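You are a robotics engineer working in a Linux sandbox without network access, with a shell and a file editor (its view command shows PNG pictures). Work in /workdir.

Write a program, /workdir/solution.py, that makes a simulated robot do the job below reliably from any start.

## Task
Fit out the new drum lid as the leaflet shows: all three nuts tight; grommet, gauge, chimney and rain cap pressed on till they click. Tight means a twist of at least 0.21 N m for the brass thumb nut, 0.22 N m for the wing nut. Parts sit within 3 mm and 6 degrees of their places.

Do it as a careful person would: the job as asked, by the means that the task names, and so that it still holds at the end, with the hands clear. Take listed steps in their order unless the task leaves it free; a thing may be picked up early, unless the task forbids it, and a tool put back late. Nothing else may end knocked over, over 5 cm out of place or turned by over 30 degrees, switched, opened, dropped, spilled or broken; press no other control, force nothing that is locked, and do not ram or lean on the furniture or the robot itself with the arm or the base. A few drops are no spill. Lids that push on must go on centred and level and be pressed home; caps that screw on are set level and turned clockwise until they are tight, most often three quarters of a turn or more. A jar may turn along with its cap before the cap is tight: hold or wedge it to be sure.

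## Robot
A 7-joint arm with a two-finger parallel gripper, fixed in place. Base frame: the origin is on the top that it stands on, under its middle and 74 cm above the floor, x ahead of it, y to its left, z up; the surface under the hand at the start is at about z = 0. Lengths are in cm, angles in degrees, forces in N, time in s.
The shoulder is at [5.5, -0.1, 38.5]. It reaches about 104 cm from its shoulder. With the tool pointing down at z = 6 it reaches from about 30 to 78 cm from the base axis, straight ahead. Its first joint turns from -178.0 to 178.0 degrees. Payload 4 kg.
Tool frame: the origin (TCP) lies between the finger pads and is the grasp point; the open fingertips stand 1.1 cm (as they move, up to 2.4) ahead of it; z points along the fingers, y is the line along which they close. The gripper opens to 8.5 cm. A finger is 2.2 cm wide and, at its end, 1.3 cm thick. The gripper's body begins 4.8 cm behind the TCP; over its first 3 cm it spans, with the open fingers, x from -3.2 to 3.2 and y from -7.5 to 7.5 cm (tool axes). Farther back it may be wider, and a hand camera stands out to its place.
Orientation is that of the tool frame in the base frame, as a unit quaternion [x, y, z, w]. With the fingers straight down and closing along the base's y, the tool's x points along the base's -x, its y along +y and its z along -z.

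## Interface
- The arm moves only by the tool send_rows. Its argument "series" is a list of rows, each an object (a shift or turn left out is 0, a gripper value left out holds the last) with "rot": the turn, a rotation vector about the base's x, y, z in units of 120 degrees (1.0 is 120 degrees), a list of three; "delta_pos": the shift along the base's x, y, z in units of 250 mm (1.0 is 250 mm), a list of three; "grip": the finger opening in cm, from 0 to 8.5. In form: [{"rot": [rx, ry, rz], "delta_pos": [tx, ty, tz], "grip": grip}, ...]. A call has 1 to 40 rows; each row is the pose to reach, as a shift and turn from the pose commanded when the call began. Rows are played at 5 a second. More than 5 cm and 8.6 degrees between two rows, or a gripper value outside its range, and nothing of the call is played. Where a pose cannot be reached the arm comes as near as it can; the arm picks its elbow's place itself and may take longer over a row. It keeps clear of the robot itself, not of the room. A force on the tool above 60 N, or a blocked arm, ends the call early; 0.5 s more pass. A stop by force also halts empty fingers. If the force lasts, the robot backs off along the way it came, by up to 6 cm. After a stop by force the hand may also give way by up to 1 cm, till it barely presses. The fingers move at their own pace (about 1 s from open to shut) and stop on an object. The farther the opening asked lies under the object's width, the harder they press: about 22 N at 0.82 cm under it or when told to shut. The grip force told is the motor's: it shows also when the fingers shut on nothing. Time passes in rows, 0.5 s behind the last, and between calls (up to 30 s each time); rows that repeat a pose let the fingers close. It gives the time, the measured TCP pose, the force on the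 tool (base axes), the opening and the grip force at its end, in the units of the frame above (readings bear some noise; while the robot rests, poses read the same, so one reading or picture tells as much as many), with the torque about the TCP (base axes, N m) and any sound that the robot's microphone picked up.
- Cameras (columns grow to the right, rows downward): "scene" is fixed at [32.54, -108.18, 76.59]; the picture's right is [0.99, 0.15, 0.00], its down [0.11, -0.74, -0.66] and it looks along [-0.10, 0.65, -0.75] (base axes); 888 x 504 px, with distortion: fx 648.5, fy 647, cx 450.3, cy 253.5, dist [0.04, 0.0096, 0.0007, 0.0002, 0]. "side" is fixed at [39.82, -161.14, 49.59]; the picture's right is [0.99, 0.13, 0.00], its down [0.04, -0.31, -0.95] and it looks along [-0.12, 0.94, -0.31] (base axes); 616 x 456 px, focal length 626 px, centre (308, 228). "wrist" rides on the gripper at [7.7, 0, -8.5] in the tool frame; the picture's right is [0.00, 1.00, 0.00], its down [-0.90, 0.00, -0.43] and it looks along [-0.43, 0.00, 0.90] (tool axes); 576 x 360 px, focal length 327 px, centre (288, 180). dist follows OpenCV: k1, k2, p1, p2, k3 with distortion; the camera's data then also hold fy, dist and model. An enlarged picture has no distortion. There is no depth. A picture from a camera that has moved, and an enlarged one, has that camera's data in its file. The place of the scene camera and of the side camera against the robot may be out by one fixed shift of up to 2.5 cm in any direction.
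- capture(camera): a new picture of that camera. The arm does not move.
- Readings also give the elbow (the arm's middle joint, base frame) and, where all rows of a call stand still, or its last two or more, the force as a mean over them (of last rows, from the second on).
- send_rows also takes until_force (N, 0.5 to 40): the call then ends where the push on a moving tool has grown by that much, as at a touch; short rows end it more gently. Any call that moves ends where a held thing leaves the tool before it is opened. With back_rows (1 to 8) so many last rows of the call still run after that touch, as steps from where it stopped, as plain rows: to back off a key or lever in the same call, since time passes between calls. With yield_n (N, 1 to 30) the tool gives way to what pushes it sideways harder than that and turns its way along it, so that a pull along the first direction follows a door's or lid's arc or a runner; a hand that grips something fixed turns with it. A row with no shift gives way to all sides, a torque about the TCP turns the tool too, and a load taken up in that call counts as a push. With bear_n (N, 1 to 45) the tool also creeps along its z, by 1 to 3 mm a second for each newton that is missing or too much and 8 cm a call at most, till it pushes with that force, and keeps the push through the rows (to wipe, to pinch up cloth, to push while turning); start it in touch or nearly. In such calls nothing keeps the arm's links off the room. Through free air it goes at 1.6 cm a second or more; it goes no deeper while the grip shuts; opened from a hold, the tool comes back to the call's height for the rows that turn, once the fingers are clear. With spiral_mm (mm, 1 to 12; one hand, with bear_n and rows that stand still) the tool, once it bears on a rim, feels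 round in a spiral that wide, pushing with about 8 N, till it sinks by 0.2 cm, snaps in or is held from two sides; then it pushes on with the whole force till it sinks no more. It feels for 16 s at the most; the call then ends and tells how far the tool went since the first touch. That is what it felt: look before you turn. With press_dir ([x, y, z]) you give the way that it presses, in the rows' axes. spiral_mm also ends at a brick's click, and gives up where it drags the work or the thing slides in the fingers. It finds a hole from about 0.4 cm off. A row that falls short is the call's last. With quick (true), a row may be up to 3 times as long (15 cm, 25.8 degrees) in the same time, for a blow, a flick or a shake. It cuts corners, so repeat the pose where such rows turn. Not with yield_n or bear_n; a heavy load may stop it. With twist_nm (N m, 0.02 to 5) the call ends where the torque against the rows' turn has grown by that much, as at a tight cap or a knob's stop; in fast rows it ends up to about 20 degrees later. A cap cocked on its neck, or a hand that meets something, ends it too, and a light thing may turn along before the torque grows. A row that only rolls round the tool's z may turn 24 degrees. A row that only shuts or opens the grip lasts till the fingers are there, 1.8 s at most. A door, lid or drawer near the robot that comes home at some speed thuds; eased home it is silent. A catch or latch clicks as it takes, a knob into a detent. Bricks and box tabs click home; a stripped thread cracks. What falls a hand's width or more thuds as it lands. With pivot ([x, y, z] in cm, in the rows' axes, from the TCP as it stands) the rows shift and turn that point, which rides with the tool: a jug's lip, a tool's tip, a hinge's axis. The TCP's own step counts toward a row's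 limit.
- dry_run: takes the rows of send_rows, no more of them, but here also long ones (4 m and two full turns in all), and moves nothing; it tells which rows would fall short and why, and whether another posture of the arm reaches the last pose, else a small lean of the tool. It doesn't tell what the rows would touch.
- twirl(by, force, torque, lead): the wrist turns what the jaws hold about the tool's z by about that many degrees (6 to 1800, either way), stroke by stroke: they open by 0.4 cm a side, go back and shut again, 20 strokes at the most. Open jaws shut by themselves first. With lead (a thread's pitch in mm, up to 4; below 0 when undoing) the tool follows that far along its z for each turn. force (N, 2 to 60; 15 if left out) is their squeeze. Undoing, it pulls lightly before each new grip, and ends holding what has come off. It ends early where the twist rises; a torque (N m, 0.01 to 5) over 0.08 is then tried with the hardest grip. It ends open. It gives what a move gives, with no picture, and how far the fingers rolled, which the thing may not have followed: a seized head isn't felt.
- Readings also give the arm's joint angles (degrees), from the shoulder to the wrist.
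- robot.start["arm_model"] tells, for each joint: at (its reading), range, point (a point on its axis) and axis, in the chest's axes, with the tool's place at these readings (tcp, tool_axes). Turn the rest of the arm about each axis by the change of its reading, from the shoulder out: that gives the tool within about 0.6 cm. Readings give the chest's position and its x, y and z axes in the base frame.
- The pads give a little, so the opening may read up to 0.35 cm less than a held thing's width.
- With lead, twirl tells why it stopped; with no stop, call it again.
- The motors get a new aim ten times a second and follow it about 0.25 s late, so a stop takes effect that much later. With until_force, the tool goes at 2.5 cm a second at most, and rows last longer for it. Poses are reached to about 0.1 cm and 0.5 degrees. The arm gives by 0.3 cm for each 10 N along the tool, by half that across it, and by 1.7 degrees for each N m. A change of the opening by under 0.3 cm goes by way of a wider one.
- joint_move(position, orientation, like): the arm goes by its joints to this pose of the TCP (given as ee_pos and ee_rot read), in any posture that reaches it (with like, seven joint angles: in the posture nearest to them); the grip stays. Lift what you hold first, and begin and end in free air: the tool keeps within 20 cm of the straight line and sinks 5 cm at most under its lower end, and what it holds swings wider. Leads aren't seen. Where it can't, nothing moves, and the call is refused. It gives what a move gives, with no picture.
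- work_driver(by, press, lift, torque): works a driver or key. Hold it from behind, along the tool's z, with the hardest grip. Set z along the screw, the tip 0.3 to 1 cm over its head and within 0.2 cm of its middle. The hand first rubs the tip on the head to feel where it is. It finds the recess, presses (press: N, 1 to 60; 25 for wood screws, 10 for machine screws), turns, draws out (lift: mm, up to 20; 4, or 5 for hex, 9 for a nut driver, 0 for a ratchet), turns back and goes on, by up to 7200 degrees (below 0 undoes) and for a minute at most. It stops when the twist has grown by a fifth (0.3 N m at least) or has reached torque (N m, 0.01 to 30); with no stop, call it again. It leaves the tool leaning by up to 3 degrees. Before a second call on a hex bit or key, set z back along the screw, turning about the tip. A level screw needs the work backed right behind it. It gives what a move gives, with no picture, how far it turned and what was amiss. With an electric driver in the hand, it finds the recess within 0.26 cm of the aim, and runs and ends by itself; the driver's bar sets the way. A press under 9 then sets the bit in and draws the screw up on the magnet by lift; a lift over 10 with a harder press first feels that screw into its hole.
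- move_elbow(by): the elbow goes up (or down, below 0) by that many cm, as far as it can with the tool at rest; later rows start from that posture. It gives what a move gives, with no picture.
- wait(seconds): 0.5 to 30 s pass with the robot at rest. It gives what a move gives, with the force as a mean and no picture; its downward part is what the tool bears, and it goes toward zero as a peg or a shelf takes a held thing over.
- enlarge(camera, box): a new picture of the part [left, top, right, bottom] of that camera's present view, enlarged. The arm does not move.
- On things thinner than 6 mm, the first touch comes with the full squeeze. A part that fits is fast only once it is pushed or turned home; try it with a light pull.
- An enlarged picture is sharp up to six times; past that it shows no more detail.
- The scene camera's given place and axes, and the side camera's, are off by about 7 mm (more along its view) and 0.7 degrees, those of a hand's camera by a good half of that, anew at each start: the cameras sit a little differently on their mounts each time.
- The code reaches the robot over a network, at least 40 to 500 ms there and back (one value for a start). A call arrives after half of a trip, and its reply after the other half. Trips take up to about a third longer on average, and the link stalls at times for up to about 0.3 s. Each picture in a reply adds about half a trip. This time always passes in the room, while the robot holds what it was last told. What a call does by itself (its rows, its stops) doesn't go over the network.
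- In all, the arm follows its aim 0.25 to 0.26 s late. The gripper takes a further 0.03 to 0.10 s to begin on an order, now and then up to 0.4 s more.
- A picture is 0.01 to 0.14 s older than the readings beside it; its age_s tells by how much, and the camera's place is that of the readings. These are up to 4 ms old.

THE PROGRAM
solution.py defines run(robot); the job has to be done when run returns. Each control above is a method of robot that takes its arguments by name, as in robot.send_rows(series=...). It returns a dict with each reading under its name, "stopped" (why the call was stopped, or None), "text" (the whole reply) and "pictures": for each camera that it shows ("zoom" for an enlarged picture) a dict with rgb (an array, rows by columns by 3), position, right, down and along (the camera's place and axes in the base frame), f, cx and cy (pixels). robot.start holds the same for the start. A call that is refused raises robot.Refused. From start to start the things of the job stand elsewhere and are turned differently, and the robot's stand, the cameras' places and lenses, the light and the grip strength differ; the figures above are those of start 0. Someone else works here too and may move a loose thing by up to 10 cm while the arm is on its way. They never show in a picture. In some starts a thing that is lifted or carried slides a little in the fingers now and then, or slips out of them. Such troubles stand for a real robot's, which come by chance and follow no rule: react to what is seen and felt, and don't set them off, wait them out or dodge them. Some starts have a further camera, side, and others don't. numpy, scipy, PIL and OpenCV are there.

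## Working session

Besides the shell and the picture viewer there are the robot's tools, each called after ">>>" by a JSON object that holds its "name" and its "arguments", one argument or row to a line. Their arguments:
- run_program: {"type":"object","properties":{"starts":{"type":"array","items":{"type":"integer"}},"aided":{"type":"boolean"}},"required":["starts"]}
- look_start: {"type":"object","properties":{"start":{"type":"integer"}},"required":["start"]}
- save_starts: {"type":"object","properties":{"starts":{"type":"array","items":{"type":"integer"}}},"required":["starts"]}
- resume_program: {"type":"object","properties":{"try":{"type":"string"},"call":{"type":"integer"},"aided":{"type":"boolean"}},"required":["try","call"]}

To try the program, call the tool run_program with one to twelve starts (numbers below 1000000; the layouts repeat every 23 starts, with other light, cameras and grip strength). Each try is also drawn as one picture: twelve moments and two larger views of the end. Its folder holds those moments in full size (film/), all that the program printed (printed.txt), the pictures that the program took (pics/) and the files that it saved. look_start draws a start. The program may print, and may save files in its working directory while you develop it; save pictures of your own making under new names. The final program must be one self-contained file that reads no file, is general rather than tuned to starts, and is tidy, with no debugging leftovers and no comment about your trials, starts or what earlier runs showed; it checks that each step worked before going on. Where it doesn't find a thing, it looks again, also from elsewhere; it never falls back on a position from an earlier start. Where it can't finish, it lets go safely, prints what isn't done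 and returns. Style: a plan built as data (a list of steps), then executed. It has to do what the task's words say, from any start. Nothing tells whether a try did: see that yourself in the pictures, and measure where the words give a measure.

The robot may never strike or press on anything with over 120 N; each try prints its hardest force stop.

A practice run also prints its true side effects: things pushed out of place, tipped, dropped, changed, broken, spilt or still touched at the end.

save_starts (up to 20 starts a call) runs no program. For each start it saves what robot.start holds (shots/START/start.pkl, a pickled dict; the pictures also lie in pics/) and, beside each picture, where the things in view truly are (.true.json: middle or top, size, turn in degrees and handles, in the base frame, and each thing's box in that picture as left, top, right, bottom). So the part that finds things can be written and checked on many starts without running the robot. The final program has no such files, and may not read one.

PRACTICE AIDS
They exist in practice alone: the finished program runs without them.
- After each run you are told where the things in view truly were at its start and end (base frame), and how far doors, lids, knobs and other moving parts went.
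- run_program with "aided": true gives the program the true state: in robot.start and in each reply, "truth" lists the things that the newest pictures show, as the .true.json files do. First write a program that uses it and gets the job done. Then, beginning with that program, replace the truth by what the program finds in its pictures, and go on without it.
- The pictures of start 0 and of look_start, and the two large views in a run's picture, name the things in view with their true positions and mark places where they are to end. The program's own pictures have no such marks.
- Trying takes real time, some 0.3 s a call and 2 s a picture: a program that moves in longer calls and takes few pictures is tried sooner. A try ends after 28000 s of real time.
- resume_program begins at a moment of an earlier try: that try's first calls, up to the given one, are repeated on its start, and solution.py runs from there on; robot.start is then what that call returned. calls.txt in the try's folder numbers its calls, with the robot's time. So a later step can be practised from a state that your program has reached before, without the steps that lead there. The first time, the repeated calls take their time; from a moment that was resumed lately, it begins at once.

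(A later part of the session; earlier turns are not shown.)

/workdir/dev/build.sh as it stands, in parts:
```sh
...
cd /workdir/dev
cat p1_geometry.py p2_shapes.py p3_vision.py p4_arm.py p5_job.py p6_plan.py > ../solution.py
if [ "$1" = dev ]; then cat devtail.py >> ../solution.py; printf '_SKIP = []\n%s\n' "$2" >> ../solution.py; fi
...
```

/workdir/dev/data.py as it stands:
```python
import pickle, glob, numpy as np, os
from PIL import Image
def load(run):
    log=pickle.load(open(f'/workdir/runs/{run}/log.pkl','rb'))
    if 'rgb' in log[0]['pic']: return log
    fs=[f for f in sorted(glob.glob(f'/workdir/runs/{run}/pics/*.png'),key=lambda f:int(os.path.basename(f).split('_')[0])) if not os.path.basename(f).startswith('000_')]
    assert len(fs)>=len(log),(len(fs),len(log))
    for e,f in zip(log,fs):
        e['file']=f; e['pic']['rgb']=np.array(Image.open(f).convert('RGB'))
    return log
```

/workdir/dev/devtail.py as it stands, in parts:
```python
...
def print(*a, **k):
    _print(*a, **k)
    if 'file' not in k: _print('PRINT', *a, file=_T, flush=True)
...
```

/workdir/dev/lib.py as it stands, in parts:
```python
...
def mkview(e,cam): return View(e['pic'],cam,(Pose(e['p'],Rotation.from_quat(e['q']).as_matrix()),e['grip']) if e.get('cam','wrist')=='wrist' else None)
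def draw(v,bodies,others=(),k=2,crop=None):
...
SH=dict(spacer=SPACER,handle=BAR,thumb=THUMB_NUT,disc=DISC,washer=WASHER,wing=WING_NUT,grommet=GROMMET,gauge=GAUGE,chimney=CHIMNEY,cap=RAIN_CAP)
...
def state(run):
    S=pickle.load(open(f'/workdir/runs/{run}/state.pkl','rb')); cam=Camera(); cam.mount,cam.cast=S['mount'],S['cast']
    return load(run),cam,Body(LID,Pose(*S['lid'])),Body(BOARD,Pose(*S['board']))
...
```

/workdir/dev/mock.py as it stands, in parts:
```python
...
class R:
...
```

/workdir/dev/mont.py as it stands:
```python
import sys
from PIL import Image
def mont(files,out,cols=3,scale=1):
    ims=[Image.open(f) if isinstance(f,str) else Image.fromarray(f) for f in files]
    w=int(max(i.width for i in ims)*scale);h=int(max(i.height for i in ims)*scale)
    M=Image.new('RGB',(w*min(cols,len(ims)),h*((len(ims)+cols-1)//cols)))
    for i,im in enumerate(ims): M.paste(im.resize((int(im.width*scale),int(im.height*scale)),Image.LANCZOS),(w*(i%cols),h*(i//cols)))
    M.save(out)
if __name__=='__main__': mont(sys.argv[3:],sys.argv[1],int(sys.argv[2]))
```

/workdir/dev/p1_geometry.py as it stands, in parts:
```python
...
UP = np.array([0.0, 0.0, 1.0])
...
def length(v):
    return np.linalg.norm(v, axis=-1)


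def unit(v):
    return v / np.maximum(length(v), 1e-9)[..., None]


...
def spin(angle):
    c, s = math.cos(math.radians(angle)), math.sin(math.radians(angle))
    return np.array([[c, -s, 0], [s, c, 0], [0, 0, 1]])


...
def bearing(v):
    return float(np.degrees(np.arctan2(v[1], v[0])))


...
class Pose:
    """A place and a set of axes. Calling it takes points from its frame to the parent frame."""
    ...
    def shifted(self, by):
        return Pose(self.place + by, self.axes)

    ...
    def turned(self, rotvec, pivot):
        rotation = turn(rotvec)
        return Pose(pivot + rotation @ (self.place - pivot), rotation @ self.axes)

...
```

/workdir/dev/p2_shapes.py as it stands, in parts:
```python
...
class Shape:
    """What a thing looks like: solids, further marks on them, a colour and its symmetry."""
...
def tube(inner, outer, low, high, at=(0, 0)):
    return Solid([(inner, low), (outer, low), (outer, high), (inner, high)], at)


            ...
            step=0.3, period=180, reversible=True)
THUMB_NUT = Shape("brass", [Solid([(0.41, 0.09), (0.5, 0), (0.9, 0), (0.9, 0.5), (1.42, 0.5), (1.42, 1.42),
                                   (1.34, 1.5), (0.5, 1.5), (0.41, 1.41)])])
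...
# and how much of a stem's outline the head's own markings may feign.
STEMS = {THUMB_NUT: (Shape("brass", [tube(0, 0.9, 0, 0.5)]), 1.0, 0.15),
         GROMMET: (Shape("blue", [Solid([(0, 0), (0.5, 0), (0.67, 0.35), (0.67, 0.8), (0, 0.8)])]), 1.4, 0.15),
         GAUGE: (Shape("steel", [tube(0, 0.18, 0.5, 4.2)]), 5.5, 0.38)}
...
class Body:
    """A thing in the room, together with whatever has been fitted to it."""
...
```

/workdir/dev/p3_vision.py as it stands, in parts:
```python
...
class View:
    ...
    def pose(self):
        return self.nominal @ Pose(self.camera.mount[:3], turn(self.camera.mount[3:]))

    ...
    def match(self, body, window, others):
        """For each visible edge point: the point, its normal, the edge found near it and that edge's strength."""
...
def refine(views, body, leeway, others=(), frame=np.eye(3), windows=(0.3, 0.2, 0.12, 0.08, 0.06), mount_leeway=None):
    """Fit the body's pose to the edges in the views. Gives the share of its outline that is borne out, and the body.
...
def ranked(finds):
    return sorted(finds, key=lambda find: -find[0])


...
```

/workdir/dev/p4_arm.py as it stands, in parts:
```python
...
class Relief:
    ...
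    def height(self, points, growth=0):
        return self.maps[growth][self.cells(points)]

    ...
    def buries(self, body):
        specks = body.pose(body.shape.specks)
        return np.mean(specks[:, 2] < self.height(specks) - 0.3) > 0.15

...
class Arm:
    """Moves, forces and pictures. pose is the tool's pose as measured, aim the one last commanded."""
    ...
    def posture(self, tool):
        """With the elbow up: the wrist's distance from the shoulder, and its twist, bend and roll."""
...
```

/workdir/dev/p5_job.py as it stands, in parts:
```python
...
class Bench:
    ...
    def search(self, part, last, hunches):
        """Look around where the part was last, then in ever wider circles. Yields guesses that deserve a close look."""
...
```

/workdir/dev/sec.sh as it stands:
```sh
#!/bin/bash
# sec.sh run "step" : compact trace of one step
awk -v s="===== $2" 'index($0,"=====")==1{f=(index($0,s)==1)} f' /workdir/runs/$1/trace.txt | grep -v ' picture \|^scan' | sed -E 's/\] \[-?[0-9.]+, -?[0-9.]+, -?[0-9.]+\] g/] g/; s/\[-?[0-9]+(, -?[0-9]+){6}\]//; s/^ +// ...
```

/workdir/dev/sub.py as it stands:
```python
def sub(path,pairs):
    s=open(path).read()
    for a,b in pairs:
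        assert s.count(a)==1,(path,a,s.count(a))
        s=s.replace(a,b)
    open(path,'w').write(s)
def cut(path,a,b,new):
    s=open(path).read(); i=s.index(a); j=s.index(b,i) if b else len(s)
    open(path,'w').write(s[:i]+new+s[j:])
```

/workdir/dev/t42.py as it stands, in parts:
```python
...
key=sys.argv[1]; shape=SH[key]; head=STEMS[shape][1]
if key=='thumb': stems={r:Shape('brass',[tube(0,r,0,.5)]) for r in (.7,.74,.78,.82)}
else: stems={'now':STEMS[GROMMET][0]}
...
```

```bash
cd /workdir/dev; python3 - <<'EOF'
import pickle
s=pickle.load(open('/workdir/shots/0/start.pkl','rb')); print({k:v for k,v in s.items() if k not in('pictures','text','arm_model')})
EOF
./sec.sh 023_start74 "grommet" 200 | head -5; awk '/^===== grommet/{f=1} f' /workdir/runs/023_start74/trace.txt | head -42 | grep -v picture | sed -E 's/F \[[^]]*\] \[[^]]*\]//' | cut -c1-200; for s in 2 23 3 7; do grep -n -E "\[-?[0-9]+, -?[0-9]+, 1[0-9][0-9], " /workdir/runs/020_start$s/trace.txt | head -1 | cut -c1-200; done
```

```text
{'stopped': None, 't': 0.0, 'ee_pos': [14.85, -43.51, 32.09], 'ee_rot': [0.0, 1.0, 0.0, 0.0], 'ft_force': [-0.4, 0.9, -0.9], 'wrist_torque': [0.02, 0.03, -0.02], 'grip_width': 8.52, 'finger_force': 0.2, 'joint angles': [-75.9, 22.8, 3.9, 94.1, -1.7, 63.1, -99.7], 'elbow': [9.3, -16.05, 77.32], 'chest position': [-0.01, 0.02, 38.46], 'chest axes': [[1.0, 0.0, 0.0], [0.0, 1.0, 0.0], [0.0, 0.0, 1.0]]}
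===== grommet call 565
566 send 18 [44.35, -63.18, 14.01] F [0.39, -0.31, 0.02] g 8.54 0.1   
568 send 7 [51.51, -58.09, 14.07] F [0.2, 0.18, 0.04] g 8.54 0.0   
recognise grommet q 0.78 [ 48.07 -60.8    1.33] tilt 0.0 yaw 0.0 | true-est [ 0.03 -0.    0.07] tilt 0 yaw -45.0 [0.4s]
best square lean 12 slants 12/12 w 2.60 hand [0.11 0.39 3.31] cost 1.12 pick [ 70.2   11.19  60.4  -59.26] place [  37.01   43.73   17.5  -132.78] target [ 24.55 -32.27   3.69] tilt 0 yaw -34 [0.4s]
===== grommet t 1018.3 call 565
    566 send 18 t 1024.4 [44.35, -63.18, 14.01]  g 8.54 0.1 [-62, 68, -9, 41, 9, 62, 0]  
    568 send 7 t 1026.6 [51.51, -58.09, 14.07]  g 8.54 0.0 [-54, 68, -8, 41, 9, 62, -7]  
recognise grommet q 0.78 [ 48.07 -60.8    1.33] tilt 0.0 yaw 0.0 | true-est [ 0.03 -0.    0.07] tilt 0 yaw -45.0 [0.4s]
best square lean 12 slants 12/12 w 2.60 hand [0.11 0.39 3.31] cost 1.12 pick [ 70.2   11.19  60.4  -59.26] place [  37.01   43.73   17.5  -132.78] target [ 24.55 -32.27   3.69] tilt 0 yaw -34 [0.4s]
    570 send 12 t 1031.1 [48.19, -60.46, 7.64]  g 4.06 0.0 [-49, 74, 7, 38, 4, 61, -56]  
refine grommet [0.1, 0.1, 0.1] q 0.84 moved [ 0.    0.1  -0.09] [0. 0. 0.] [ 48.08 -60.7    1.24] tilt 0.0 yaw 0.0 | true-est [ 0.02 -0.1   0.16] tilt 0 yaw -45.0
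refine grommet [0.2, 0.2, 0.2] q 0.68 moved [-0.01  0.03  0.  ] [0. 0. 0.] [ 48.06 -60.77   1.33] tilt 0.0 yaw 0.0 | true-est [ 0.04 -0.03  0.07] tilt 0 yaw -45.0
    572 send 2 t 1032.3 [48.19, -60.45, 7.63]  g 4.06 0.0 [-49, 74, 7, 38, 4, 61, -56]  
    573 send 7 until=5.0 t 1034.3 [48.15, -60.34, 5.27]  g 4.04 0.1 [-49, 76, 7, 38, 3, 59, -56]  
    574 send 6 until=2.5 t 1036.1 [48.16, -60.35, 4.69]  g 4.04 0.1 [-49, 77, 7, 38, 3, 58, -56]  
    575 send 2 t 1037.5 [48.15, -60.41, 4.79]  g 2.45 38.6 [-49, 77, 7, 38, 3, 58, -56]  
    576 send 7 until=8.0 t 1039.5 [48.13, -60.49, 7.72]  g 2.45 38.6 [-49, 74, 7, 38, 3, 61, -56]  
    577 send 16 t 1043.3 [24.81, -31.94, 10.46]  g 2.45 38.8 [-36, 41, 20, 123, -3, 18, -86]  
refine grommet [0.05, 0.03, 0.05] q 0.24 moved [-0.03 -0.02 -0.  ] [-0.02 -0.02 -0.  ] [ 24.45 -32.23   7.1 ] tilt 0.2 yaw -34.3 | true-est [ 0.15  0.13 -0.  ] tilt 2 yaw -69.0
check_hold held [-0.63  0.04  2.86] [ 24.8  -31.88   7.53] tilt 18.6 yaw -34.4 | true-est [ 0.05 -0.01 -0.38] tilt 2 yaw -69.0 [1.1s]
refine new drum lid [0.4, 0.4, 0] q 0.67 moved [0.02 0.22 0.  ] [0.   0.   0.12] [ 14.9  -32.45  -0.01] tilt 0.0 yaw -49.2 | true-est [-0.   -0.15  0.06] tilt 0 yaw -49.0
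    580 send 4 t 1047.5 [25.33, -31.3, 7.8]  g 2.45 39.1 [-13, 54, 33, 121, 3, 18, -107]  row 4: the arm was blocked (forearm on s
PRINT grommet: the arm was stopped: stopped in row 4: the arm was blocked (forearm on something outside); the commanded pose is now the measured one; trying again
    581 send 1 t 1048.3 [25.36, -31.32, 9.73]  g 2.45 39.0 [-12, 51, 34, 121, 3, 20, -106]  
    582 send 16 t 1052.1 [48.24, -60.35, 7.79]  g 2.45 38.6 [-49, 74, 8, 38, 3, 60, -56]  
    583 send 8 until=4.0 t 1054.3 [48.13, -60.31, 5.12]  g 2.45 38.9 [-49, 76, 8, 39, 3, 58, -56]  
    584 send 16 until=2.5 t 1056.0 [48.11, -60.37, 4.93]  g 2.45 38.6 [-49, 76, 8, 38, 3, 58, -56]  row 6: FORCE by as much as was asked; th
    585 send 2 t 1057.2 [48.12, -60.37, 4.93]  g 3.94 0.0 [-49, 76, 8, 38, 3, 58, -56]  
    586 send 3 t 1058.4 [48.38, -59.91, 6.9]  g 3.94 0.1 [-48, 74, 8, 40, 3, 59, -56]  
    587 send 1 t 1059.4 [48.05, -60.09, 9.49]  g 3.94 0.0 [-49, 72, 8, 40, 3, 61, -55]  
    588 send 12 t 1062.4 [51.57, -57.99, 14.76]  g 8.52 0.1 [-53, 67, -6, 41, 7, 62, -6]  
    590 send 7 t 1064.5 [44.25, -63.0, 14.6]  g 8.52 0.0 [-61, 67, -7, 42, 6, 62, 2]  
recognise grommet q 0.90 [ 48.03 -60.57   1.29] tilt 0.0 yaw 0.3 | true-est [ 0.07 -0.03  0.11] tilt 0 yaw -38.0 [0.4s]
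best square lean 12 slants 12/12 w 2.60 hand [-0.41  0.    3.31] cost 1.91 pick [  70.52   11.7    62.39 -115.24] place [ 37.42  40.1   18.74 -45.81] target [ 24.57 -32.03   3.69] tilt 0 yaw 26 [0.3s]
    592 send 24 t 1071.3 [47.59, -60.55, 9.57]  g 4.03 0.0 [-58, 74, 8, 35, -20, 66, -113]  
refine grommet [0.1, 0.1, 0.1] q 0.84 moved [ 0.12  0.06 -0.03] [0. 0. 0.] [ 48.15 -60.52   1.27] tilt 0.0 yaw 0.3 | true-est [-0.05 -0.08  0.13] tilt 0 yaw -38.0
refine grommet [0.2, 0.2, 0.2] q 0.66 moved [ 0.01 -0.    0.05] [0. 0. 0.] [ 48.04 -60.58   1.34] tilt 0.0 yaw 0.3 | true-est [ 0.06 -0.02  0.06] tilt 0 yaw -38.0
    594 send 2 t 1072.5 [47.72, -60.55, 9.54]  g 4.03 0.1 [-58, 74, 8, 35, -20, 66, -113]  
1197:    858 send 5 t 1928.6 [11.83, -27.73, 23.92] F [-0.01, -0.12, -0.48] [0.0, -0.01, 0.02] g 8.52 0.0 [40, -21, 108, 136, 34, 37, -24]  
1274:    848 send 9 t 2411.5 [11.63, -26.1, 18.72] F [-0.1, 0.2, -0.1] [0.0, 0.01, -0.01] g 8.54 0.0 [54, -30, 121, 138, 49, 35, -39]  
2474:    2171 send 11 t 4023.7 [12.46, -27.1, 14.42] F [0.7, -0.1, 0.8] [-0.01, 0.03, -0.01] g 8.49 0.0 [66, -39, 133, 134, 53, 36, -42]  
743:    489 send 11 t 1398.0 [14.43, -27.92, 15.83] F [0.02, -0.18, -0.57] [0.0, 0.03, 0.03] g 8.53 0.0 [66, -36, 130, 136, 56, 33, -46]  
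```

```bash
cd /workdir/dev; export OMP_NUM_THREADS=1; python3 - <<'EOF'
from sub import *
sub('p2_shapes.py',[
("(0.5, 0), (0.9, 0), (0.9, 0.5), (1.42, 0.5)","(0.5, 0), (0.76, 0), (0.76, 0.5), (1.42, 0.5)"),
('(Shape("brass", [tube(0, 0.9, 0, 0.5)]), 1.0, 0.15)','(Shape("brass", [tube(0, 0.76, 0, 0.5)]), 1.0, 0.35)'),
("(0, 0.8)])]), 1.4, 0.15)","(0, 0.8)])]), 1.4, 0.2)"),
])
sub('p4_arm.py',[("return np.mean(specks[:, 2] < self.height(specks) - 0.3) > 0.15","return np.mean(specks[:, 2] < self.height(specks) - 0.3) > 0.3")])
EOF
sed -i "s/for r in (.7,.74,.78,.82)/for r in (.76,)/" t42.py; (timeout 550 python3 t42.py thumb > /tmp/s1.txt 2>&1 &)
cat > t43.py <<'EOF'
from mock import *
import re,glob
M=R.start['arm_model']; chest=np.array(R.start['chest position']); arm=Arm(R())
def fk(j):
    T=Pose()
    P=[]
    for a,p,ax,at in zip(j,M['point'],M['axis'],M['at']):
        P.append(T(p)); T=T@Pose().turned(np.array(ax)*(a-at),np.array(p,float))
    return Pose(T(M['tcp'])+chest,T.axes@Rotation.from_quat(R.start['ee_rot']).as_matrix()),np.array(P)+chest
rows=[]
for f in sorted(glob.glob('/workdir/runs/02[0123]_start*/trace.txt')):
    last=None
    for l in open(f):
        m=re.search(r'\[(-?\d+), (-?\d+), (-?\d+), (-?\d+), (-?\d+), (-?\d+), (-?\d+)\]',l)
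        if not m: continue
        j=np.array(m.groups(),float)
        if last is not None and abs(j-last).max()<6: continue
        last=j; tool,P=fk(j); sh,el,wr=P[1],P[3],P[5]; w=unit(wr-sh); side=unit(np.cross(UP,w)); up=np.cross(w,side)
        sw=np.degrees(np.arctan2((el-sh)@side,(el-sh)@up)); span,tw,bend,roll=arm.posture(tool)
        rows.append((sw,np.degrees(np.arcsin(tool.axes[:,2]@side)),bend,tw,span,(el[:2]-[44.4,-21.4])@[.707,.707],j[5],bearing(w),el[2],roll))
A=np.array(rows); np.save('/tmp/elb.npy',A); print(len(A))
print('elbow y >0:'); print(A[A[:,5]>-2][:40].round(0))
for lo in range(-50,50,10):
    k=(A[:,1]>=lo)&(A[:,1]<lo+10)&(A[:,4]<48)
    if k.any(): print('side lean',lo,k.sum(),'swing pct',np.percentile(A[k,0],[0,5,50,95,100]).round(0),'y max',A[k,5].max().round(0))
EOF
python3 t43.py; sleep 60; cat /tmp/s1.txt
```

```text
9648
elbow y >0:
[[  20.   -2.   38.    4.   30.   -1.   42.  -57.   79.  -15.]
 [  24.   -3.   54.    4.   32.    1.   57.  -51.   78.  -22.]
 [   8.    3.   54.    4.   32.   -2.   55.  -87.   79.   20.]
 [  21.   -3.   54.    4.   32.   -0.   56.  -52.   78.  -21.]
 [  10.    3.   55.    4.   32.   -1.   56.  -89.   79.   20.]
 [  27.   -4.   55.    5.   32.    3.   58.  -52.   77.  -22.]
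 [  22.   -2.   53.    3.   32.    0.   56.  -54.   78.  -20.]
 [  18.   -3.   54.    4.   32.   -2.   55.  -53.   79.  -21.]
 [  22.   -2.   55.    3.   32.    0.   57.  -52.   78.  -20.]
 [  20.   -3.   54.    4.   32.   -0.   56.  -53.   78.  -21.]
 [  31.  -15.   56.   18.   61.    3.   56.  -38.   58. -109.]
 [  31.  -15.   50.   20.   61.    3.   50.  -38.   53. -111.]
 [  31.  -15.   58.   18.   62.    2.   58.  -37.   59. -106.]
 [  50.  -35.   77.   36.   68.   -1.   72.  -44.   45. -123.]
 [  14.  -35.   71.   37.   65.   -2.   66.  -35.   53. -125.]
 [  20.   -3.   54.    4.   32.   -1.   56.  -51.   78.  -20.]
 [  59.  -38.   72.   41.   64.    3.   66.  -46.   44. -134.]
 [  60.  -39.   72.   41.   64.    3.   66.  -45.   42. -134.]
 [  59.  -38.   72.   41.   64.    3.   66.  -45.   44. -133.]
 [  21.   -4.   55.    5.   32.   -0.   56.  -52.   78.  -22.]
 [  25.  -27.   33.   57.   38.    6.   18.  -35.   63. -159.]
 [  16.   -3.   53.    4.   34.   -2.   54.  -70.   79.  -19.]
 [  39.  -39.   71.   41.   64.   -1.   62.  -46.   48. -134.]
 [  14.   -1.   63.    1.   54.   -1.   64.  -30.   74. -150.]
 [  63.  -44.   86.   44.   70.   -2.   80.  -45.   38. -124.]
 [  30.  -35.   49.   50.   34.    6.   31.  -39.   63.    8.]
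 [  29.  -37.   51.   51.   34.    6.   33.  -38.   63.    6.]
 [  26.  -36.   51.   50.   34.    5.   34.  -36.   63.    5.]
 [  26.  -37.   49.   53.   35.    6.   31.  -36.   60.    0.]
 [  24.  -35.   53.   47.   35.    5.   38.  -35.   64.    7.]
 [  68.  -39.   77.   40.   68.   -1.   74.  -46.   38. -126.]]
side lean -50 7 swing pct [-25. -24. -20. -12. -12.] y max -11.0
side lean -40 22 swing pct [-25. -22.  -9.  29.  30.] y max 6.0
side lean -30 4 swing pct [-12. -12. -12.  20.  25.] y max 6.0
side lean -20 30 swing pct [-28.  -7.  10.  15.  18.] y max -6.0
side lean -10 3051 swing pct [-77. -23.  -4.  14.  42.] y max 3.0
side lean 0 3219 swing pct [-82. -26.  -5.  15.  39.] y max -1.0
side lean 10 115 swing pct [-69. -36. -21.  -3.  25.] y max -20.0
side lean 20 28 swing pct [-68. -42.  -9.  15.  16.] y max -27.0
side lean 30 26 swing pct [-26. -25.   5.  13.  13.] y max -37.0
side lean 40 2 swing pct [-20. -20. -18. -17. -17.] y max -43.0
thumb 0.76 (0, False) 27 right low [0. 0. 0. 0. 0. 0.] wrong top [0.12 0.12 0.12 0.12 0.12 0.12] errors 
thumb 0.76 (0, True) 90 right low [0. 0. 0. 0. 0. 0.] wrong top [0.13 0.12 0.12 0.12 0.12 0.12] errors 
thumb 0.76 (45, False) 1 right low [0.] wrong top [0.27] errors 1
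thumb 0.76 (90, False) 22 right low [0.33 0.56 0.56 0.58 0.59 0.6 ] wrong top [0.25 0.22 0.2  0.2  0.19 0.19] errors 0
thumb 0.76 (180, False) 11 right low [0.72 0.73 0.74 0.77 0.77 0.78] wrong top [0. 0. 0. 0. 0. 0.] errors 0
thumb 0.76 (180, True) 4 right low [0.73 0.74 0.74 0.78] wrong top [0. 0. 0. 0.] errors 0
```

```bash
cd /workdir/dev; export OMP_NUM_THREADS=1; cat > t44.py <<'EOF'
import re,glob,numpy as np
def vec(s): return np.array(s.split(),float)
tot=0; qs=[]
for f in sorted(glob.glob('/workdir/runs/02[0123]_start*/trace.txt')):
    prev=None; seen=0
    for l in open(f):
        if l.startswith('====='): seen=0
        m=re.match(r'refine (\w+) \[0.05, 0.03, 0.05\] q ([\d.]+) moved \[[^]]*\] \[[^]]*\] \[([^]]*)\] tilt ([\d.]+).*true-est \[([^]]*)\] tilt (\w+)',l)
        if m: prev=m
        m=re.match(r'check_hold held \[[^]]*\] \[([^]]*)\] tilt ([\d.]+).*true-est \[([^]]*)\] tilt (\w+)',l)
        if m and prev:
            tot+=1
            if np.abs(vec(m[1])-vec(prev[3])).max()>.005 and seen<2:
                seen+=1; print(f[14:25],prev[1],'q',prev[2],'expected err',vec(prev[5]),'t',prev[4],'| rival err',vec(m[3]),'t',m[2],'| true tilt',m[4])
            else: qs.append(float(prev[2]))
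            prev=None
print(tot,np.percentile(qs,[0,1,5,25,50]))
EOF
python3 t44.py
```

```text
020_start0/ grommet q 0.42 expected err [ 0.08  0.   -0.15] t 0.4 | rival err [-0.16 -0.09  0.17] t 0.9 | true tilt 1
020_start11 grommet q 0.54 expected err [ 0.11 -0.    0.83] t 0.1 | rival err [ 0.17 -0.03  0.91] t 0.5 | true tilt 180
020_start11 grommet q 0.43 expected err [ 0.08 -0.01  0.91] t 0.4 | rival err [ 0.16 -0.02  0.96] t 0.5 | true tilt 180
020_start23 grommet q 0.43 expected err [ 0.05  0.03 -0.02] t 0.5 | rival err [-0.11 -0.03  0.2 ] t 0.3 | true tilt 0
020_start3/ thumb q 0.49 expected err [0.03 0.15 0.37] t 0.4 | rival err [-0.06  0.07  0.53] t 2.4 | true tilt 180
020_start5/ chimney q 0.53 expected err [ 0.11 -0.03  0.04] t 0.9 | rival err [ 0.05 -0.08  0.1 ] t 1.9 | true tilt 179
020_start8/ disc q 0.44 expected err [ 0.05 -0.05 -0.05] t 0.3 | rival err [ 0.01 -0.11  0.09] t 0.4 | true tilt 0
020_start8/ chimney q 0.44 expected err [-0.04  0.09  0.09] t 1.1 | rival err [ 0.02 -0.02  0.14] t 1.7 | true tilt 2
020_start9/ thumb q 0.46 expected err [-0.04  0.13  0.29] t 0.3 | rival err [-0.05  0.03  0.43] t 1.0 | true tilt 180
020_start9/ wing q 0.41 expected err [ 0.03 -0.01  0.11] t 0.2 | rival err [-0.04 -0.04  0.06] t 0.5 | true tilt 0
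022_start46 spacer q 0.49 expected err [-0.01  0.11  0.03] t 0.0 | rival err [0.04 0.1  0.05] t 0.4 | true tilt 0
022_start47 grommet q 0.59 expected err [-0.02  0.    0.04] t 0.5 | rival err [-0.13 -0.04  0.22] t 1.3 | true tilt 2
022_start47 gauge q 0.30 expected err [ 0.44 -0.84  0.33] t 0.4 | rival err [-0.04  0.07 -0.03] t 25.6 | true tilt 28
022_start47 gauge q 0.20 expected err [2.   1.28 1.28] t 0.4 | rival err [1.22 0.84 1.68] t 19.9 | true tilt 68
022_start48 disc q 0.32 expected err [ 0.1   0.1  -0.24] t 0.5 | rival err [ 0.03 -0.18  0.08] t 2.6 | true tilt 3
022_start49 spacer q 0.48 expected err [ 0.04 -0.04  0.11] t 0.5 | rival err [ 0.07  0.03 -0.  ] t 0.4 | true tilt 1
022_start49 cap q 0.34 expected err [-0.04 -0.06  0.01] t 0.3 | rival err [ 0.01 -0.06  0.02] t 0.9 | true tilt 0
022_start52 washer q 0.32 expected err [ 0.12 -0.14  0.03] t 0.7 | rival err [0.07 0.06 0.04] t 1.1 | true tilt 1
022_start53 spacer q 0.49 expected err [-0.08 -0.02  0.03] t 0.4 | rival err [-0.12 -0.08  0.06] t 1.2 | true tilt 1
022_start53 gauge q 0.39 expected err [-0.05 -0.04 -0.12] t 0.6 | rival err [-0.14 -0.07  0.06] t 1.9 | true tilt 2
022_start53 chimney q 0.52 expected err [-0.07 -0.09  0.1 ] t 0.1 | rival err [-0.12 -0.07  0.04] t 0.3 | true tilt 0
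022_start57 washer q 0.20 expected err [ 0.04 -0.01  0.61] t 0.0 | rival err [-0.14 -0.32  0.63] t 14.6 | true tilt 0
022_start57 cap q 0.23 expected err [0.05 0.14 0.15] t 1.0 | rival err [ 0.15  0.33 -0.13] t 21.6 | true tilt 165
022_start57 cap q 0.28 expected err [-0.19  0.03  0.23] t 0.5 | rival err [-0.31 -0.11  0.93] t 18.3 | true tilt 175
023_start70 grommet q 0.57 expected err [ 0.15 -0.03 -0.08] t 0.6 | rival err [-0.05 -0.19  0.13] t 0.3 | true tilt 0
023_start71 disc q 0.39 expected err [-0.11  0.06  0.11] t 0.1 | rival err [-0.13  0.14  0.12] t 0.5 | true tilt 1
023_start71 washer q 0.63 expected err [-0.07  0.03  0.11] t 0.5 | rival err [ 0.01  0.15 -0.08] t 0.6 | true tilt 0
023_start71 grommet q 0.54 expected err [0.02 0.09 0.02] t 0.0 | rival err [-0.07  0.07  0.15] t 0.9 | true tilt 0
023_start72 thumb q 0.52 expected err [-0.13 -0.07 -0.09] t 0.2 | rival err [-0.19 -0.08 -0.17] t 1.2 | true tilt 0
023_start74 grommet q 0.24 expected err [ 0.15  0.13 -0.  ] t 0.2 | rival err [ 0.05 -0.01 -0.38] t 18.6 | true tilt 2
023_start76 thumb q 0.24 expected err [ 0.02  0.02 -0.06] t 0.9 | rival err [-0.68 -0.31  0.37] t 3.1 | true tilt 3
023_start76 thumb q 0.43 expected err [ 0.   -0.07 -0.02] t 0.3 | rival err [ 0.08 -0.06  0.02] t 0.1 | true tilt 0
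023_start77 thumb q 0.57 expected err [-0.04  0.13 -0.08] t 0.2 | rival err [-0.06  0.05 -0.  ] t 1.0 | true tilt 1
023_start77 grommet q 0.63 expected err [-0.1  -0.04  0.03] t 0.4 | rival err [-0.26 -0.1   0.19] t 2.4 | true tilt 2
023_start78 thumb q 0.45 expected err [-0.01 -0.02  0.02] t 0.9 | rival err [-0.44 -0.33  0.45] t 9.8 | true tilt 0
023_start80 grommet q 0.56 expected err [ 0.    0.02 -0.02] t 0.7 | rival err [-0.15 -0.09  0.19] t 0.4 | true tilt 0
431 [0.29  0.34  0.404 0.62  0.68 ]
```

View /workdir/start0/pics/000_side.png

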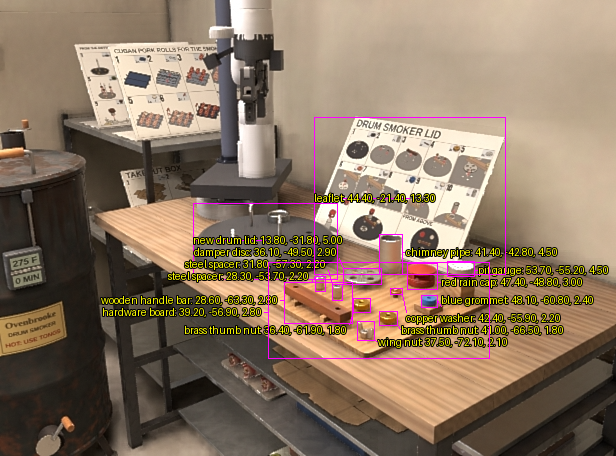

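```bash
cd /workdir/dev; export OMP_NUM_THREADS=1; cat > t45.py <<'EOF'
from lib import *
import re,glob,os
def vec(s): return np.array(s.split(),float)
for f in sorted(glob.glob('/workdir/runs/02[0123]_start*/trace.txt')):
    prev=None; seen=0; pics=[]; run=f.split('/')[3]; L=None
    for l in open(f):
        if l.startswith('====='): seen=0
        m=re.match(r'\s+\d+ picture (\d+) zoom',l)
        if m: pic=int(m[1])
        m=re.match(r'refine (\w+) \[0.05, 0.03, 0.05\] q ([\d.]+) moved \[([^]]*)\] \[[^]]*\] \[([^]]*)\] tilt ([\d.]+) yaw ([-\d.]+).*true-est \[([^]]*)\] tilt (\w+)',l)
        if m and float(m[2])<.42 and seen<1 and float(m[8])<100:
            seen+=1
            if L is None: L,cam,lid,board=state(run)
            v=mkview(L[pic],cam); tool=v.hand[0]; e=Body(SH[m[1]],Pose(vec(m[4])-vec(m[3]),spin(float(m[6])))); true=e.middle+vec(m[3])+vec(m[7])
            q,b=refine([v],e,[0.05,0.03,0.05,0.3,0.7,0.3],[lid],tool.axes,(.15,.1,.06))
            sh=[e.pose.turned(tool.axes[:,1]*a,tool(UP*1.5)).shifted(-UP*d) for a in (0,-8,8,-18,18) for d in (0,.35,.7,1.1)]
            r,o=ranked([refine([v],e.at(p),[0.3,0.05,0.3,0.5,6,0.5],[lid],tool.axes) for p in sh])[0]
            print(run,m[1],f'q {q:.2f} err {length(true-b.middle):.2f} | rival {r:.2f} err {length(true-o.middle):.2f} t{o.pose.tilt:.0f} | true tilt {m[8]}','RIVAL' if r>1.25*q else '',flush=True)
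EOF
timeout 550 python3 t45.py
```

```text
Traceback (most recent call last):
  File "/workdir/dev/t45.py", line 13, in <module>
    if L is None: L,cam,lid,board=state(run)
                                  ~~~~~^^^^^
  File "/workdir/dev/lib.py", line 24, in state
    return load(run),cam,Body(LID,Pose(*S['lid'])),Body(BOARD,Pose(*S['board']))
           ~~~~^^^^^
  File "/workdir/dev/data.py", line 7, in load
    assert len(fs)>=len(log),(len(fs),len(log))
           ^^^^^^^^^^^^^^^^^
AssertionError: (0, 164)
```

```bash
cd /workdir/dev; export OMP_NUM_THREADS=1; sed -i 's/02\[0123\]_start/02[23]_start/' t45.py; timeout 550 python3 t45.py; df -h /workdir | tail -1
```

```text
022_start47 gauge q 0.32 err 1.04 | rival 0.63 err 0.05 t26 | true tilt 28 RIVAL
022_start48 disc q 0.32 err 0.28 | rival 0.65 err 0.21 t3 | true tilt 3 RIVAL
022_start49 cap q 0.58 err 0.05 | rival 0.72 err 0.10 t1 | true tilt 0 
022_start52 washer q 0.34 err 0.20 | rival 0.64 err 0.10 t1 | true tilt 1 RIVAL
022_start52 wing q 0.35 err 0.14 | rival 0.41 err 1.14 t21 | true tilt 1 
022_start53 gauge q 0.35 err 0.16 | rival 0.74 err 0.19 t2 | true tilt 2 RIVAL
022_start57 washer q 0.20 err 0.61 | rival 0.45 err 0.73 t15 | true tilt 0 RIVAL
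023_start71 disc q 0.40 err 0.17 | rival 0.69 err 0.23 t0 | true tilt 1 RIVAL
023_start74 grommet q 0.24 err 0.18 | rival 0.60 err 0.43 t7 | true tilt 2 RIVAL
023_start76 thumb q 0.25 err 0.06 | rival 0.51 err 0.84 t3 | true tilt 3 RIVAL
/dev/vda        252G  2.7G   79G   4% /
```

```bash
cd /workdir/dev; export OMP_NUM_THREADS=1; python3 - <<'EOF'
s=open('t45.py').read()
s=s.replace("02[23]_start*","023_start7[46]").replace("for f in sorted","ims=[]\nfor f in sorted")
s+="            ims+=[draw(v,[x],[lid],k=3,crop=2.6) for x in (b,o)]+[draw(v,[b.at(b.pose.shifted(true-b.middle))],[lid],k=3,crop=2.6)]\nmont(ims,'/tmp/a.png',3,1)\n"
open('t46.py','w').write(s)
EOF
python3 t46.py; grep -h "^calibrate" /workdir/runs/023_start*/trace.txt
```

```text
023_start74 grommet q 0.24 err 0.18 | rival 0.60 err 0.43 t7 | true tilt 2 RIVAL
023_start76 thumb q 0.25 err 0.06 | rival 0.51 err 0.84 t3 | true tilt 3 RIVAL
calibrate mount [-0.14 -0.18  0.27  0.08 -0.19 -0.08] cast [1.05 1.   0.95] [0.8s]
calibrate mount [ 0.09 -0.47 -0.71  0.06  0.12 -0.18] cast [0.99 1.01 1.01] [0.9s]
calibrate mount [ 0.27  0.19 -0.38 -0.24  0.05  0.13] cast [0.93 1.01 1.06] [1.0s]
calibrate mount [ 0.6  -0.08 -0.42  0.3   0.14 -0.19] cast [1.   0.99 1.01] [0.9s]
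calibrate mount [ 0.19 -0.    0.4   0.63 -0.34  0.17] cast [1.05 1.01 0.95] [1.1s]
calibrate mount [-0.42 -0.17  1.01  0.13  0.08  0.09] cast [0.96 0.98 1.06] [1.1s]
calibrate mount [-0.05 -0.5   0.35 -0.29 -0.21 -0.16] cast [1.02 0.99 0.99] [0.9s]
calibrate mount [ 0.15  0.43  0.22 -0.23  0.49  0.36] cast [1.09 0.99 0.92] [0.9s]
calibrate mount [ 0.33 -0.06 -0.27 -0.06  0.    0.04] cast [1.02 0.97 1.  ] [0.9s]
calibrate mount [-0.53  0.2  -0.21  0.02 -0.16 -0.34] cast [0.99 1.   1.01] [1.0s]
```

View /tmp/a.png

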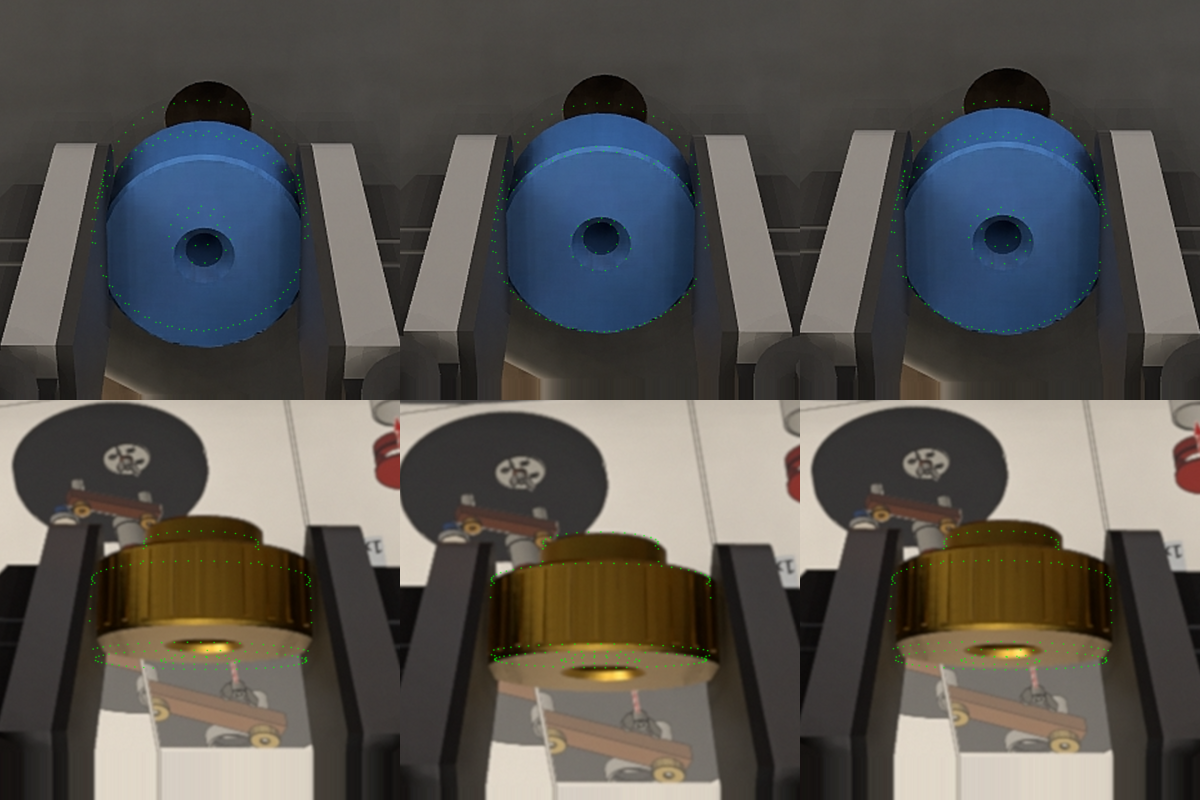

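```bash
cd /workdir; ls; ls dev; wc -l dev/p*.py; cat dev/build.sh
```

```text
dev
pics
runs
shots
solution.py
start0
bak
build.sh
data.py
devtail.py
landings.pkl
lib.py
meas.py
mock.py
mont.py
p1_geometry.py
p2_shapes.py
p3_vision.py
p4_arm.py
p5_job.py
p6_plan.py
pairs.pkl
rawx.sh
rec.py
sec.sh
sub.py
t1.py
t10.py
t11.py
t12.py
t13.py
t14.py
t15.py
t16.py
t17.py
t18.py
t19.py
t2.py
t20.py
t21.py
t22.py
t23.py
t24.py
t25.py
t26.py
t27.py
t28.py
t29.py
t3.py
t30.py
t31.py
t32.py
t33.py
t34.py
t35.py
t35b.py
t36.py
t37.py
t38.py
t39.py
t4.py
t40.py
t41.py
t42.py
t43.py
t44.py
t45.py
t46.py
t5.py
t6.py
t7.py
t8.py
t9.py
x_overturn.py
  146 dev/p1_geometry.py
  220 dev/p2_shapes.py
  370 dev/p3_vision.py
  233 dev/p4_arm.py
  398 dev/p5_job.py
  337 dev/p6_plan.py
 1704 total
#!/bin/bash
# usage: build.sh final | build.sh dev "extra python"
cd /workdir/dev
cat p1_geometry.py p2_shapes.py p3_vision.py p4_arm.py p5_job.py p6_plan.py > ../solution.py
if [ "$1" = dev ]; then cat devtail.py >> ../solution.py; printf '_SKIP = []\n%s\n' "$2" >> ../solution.py; fi
python3 -c "import ast;ast.parse(open('../solution.py').read())"; wc -l ../solution.py
```

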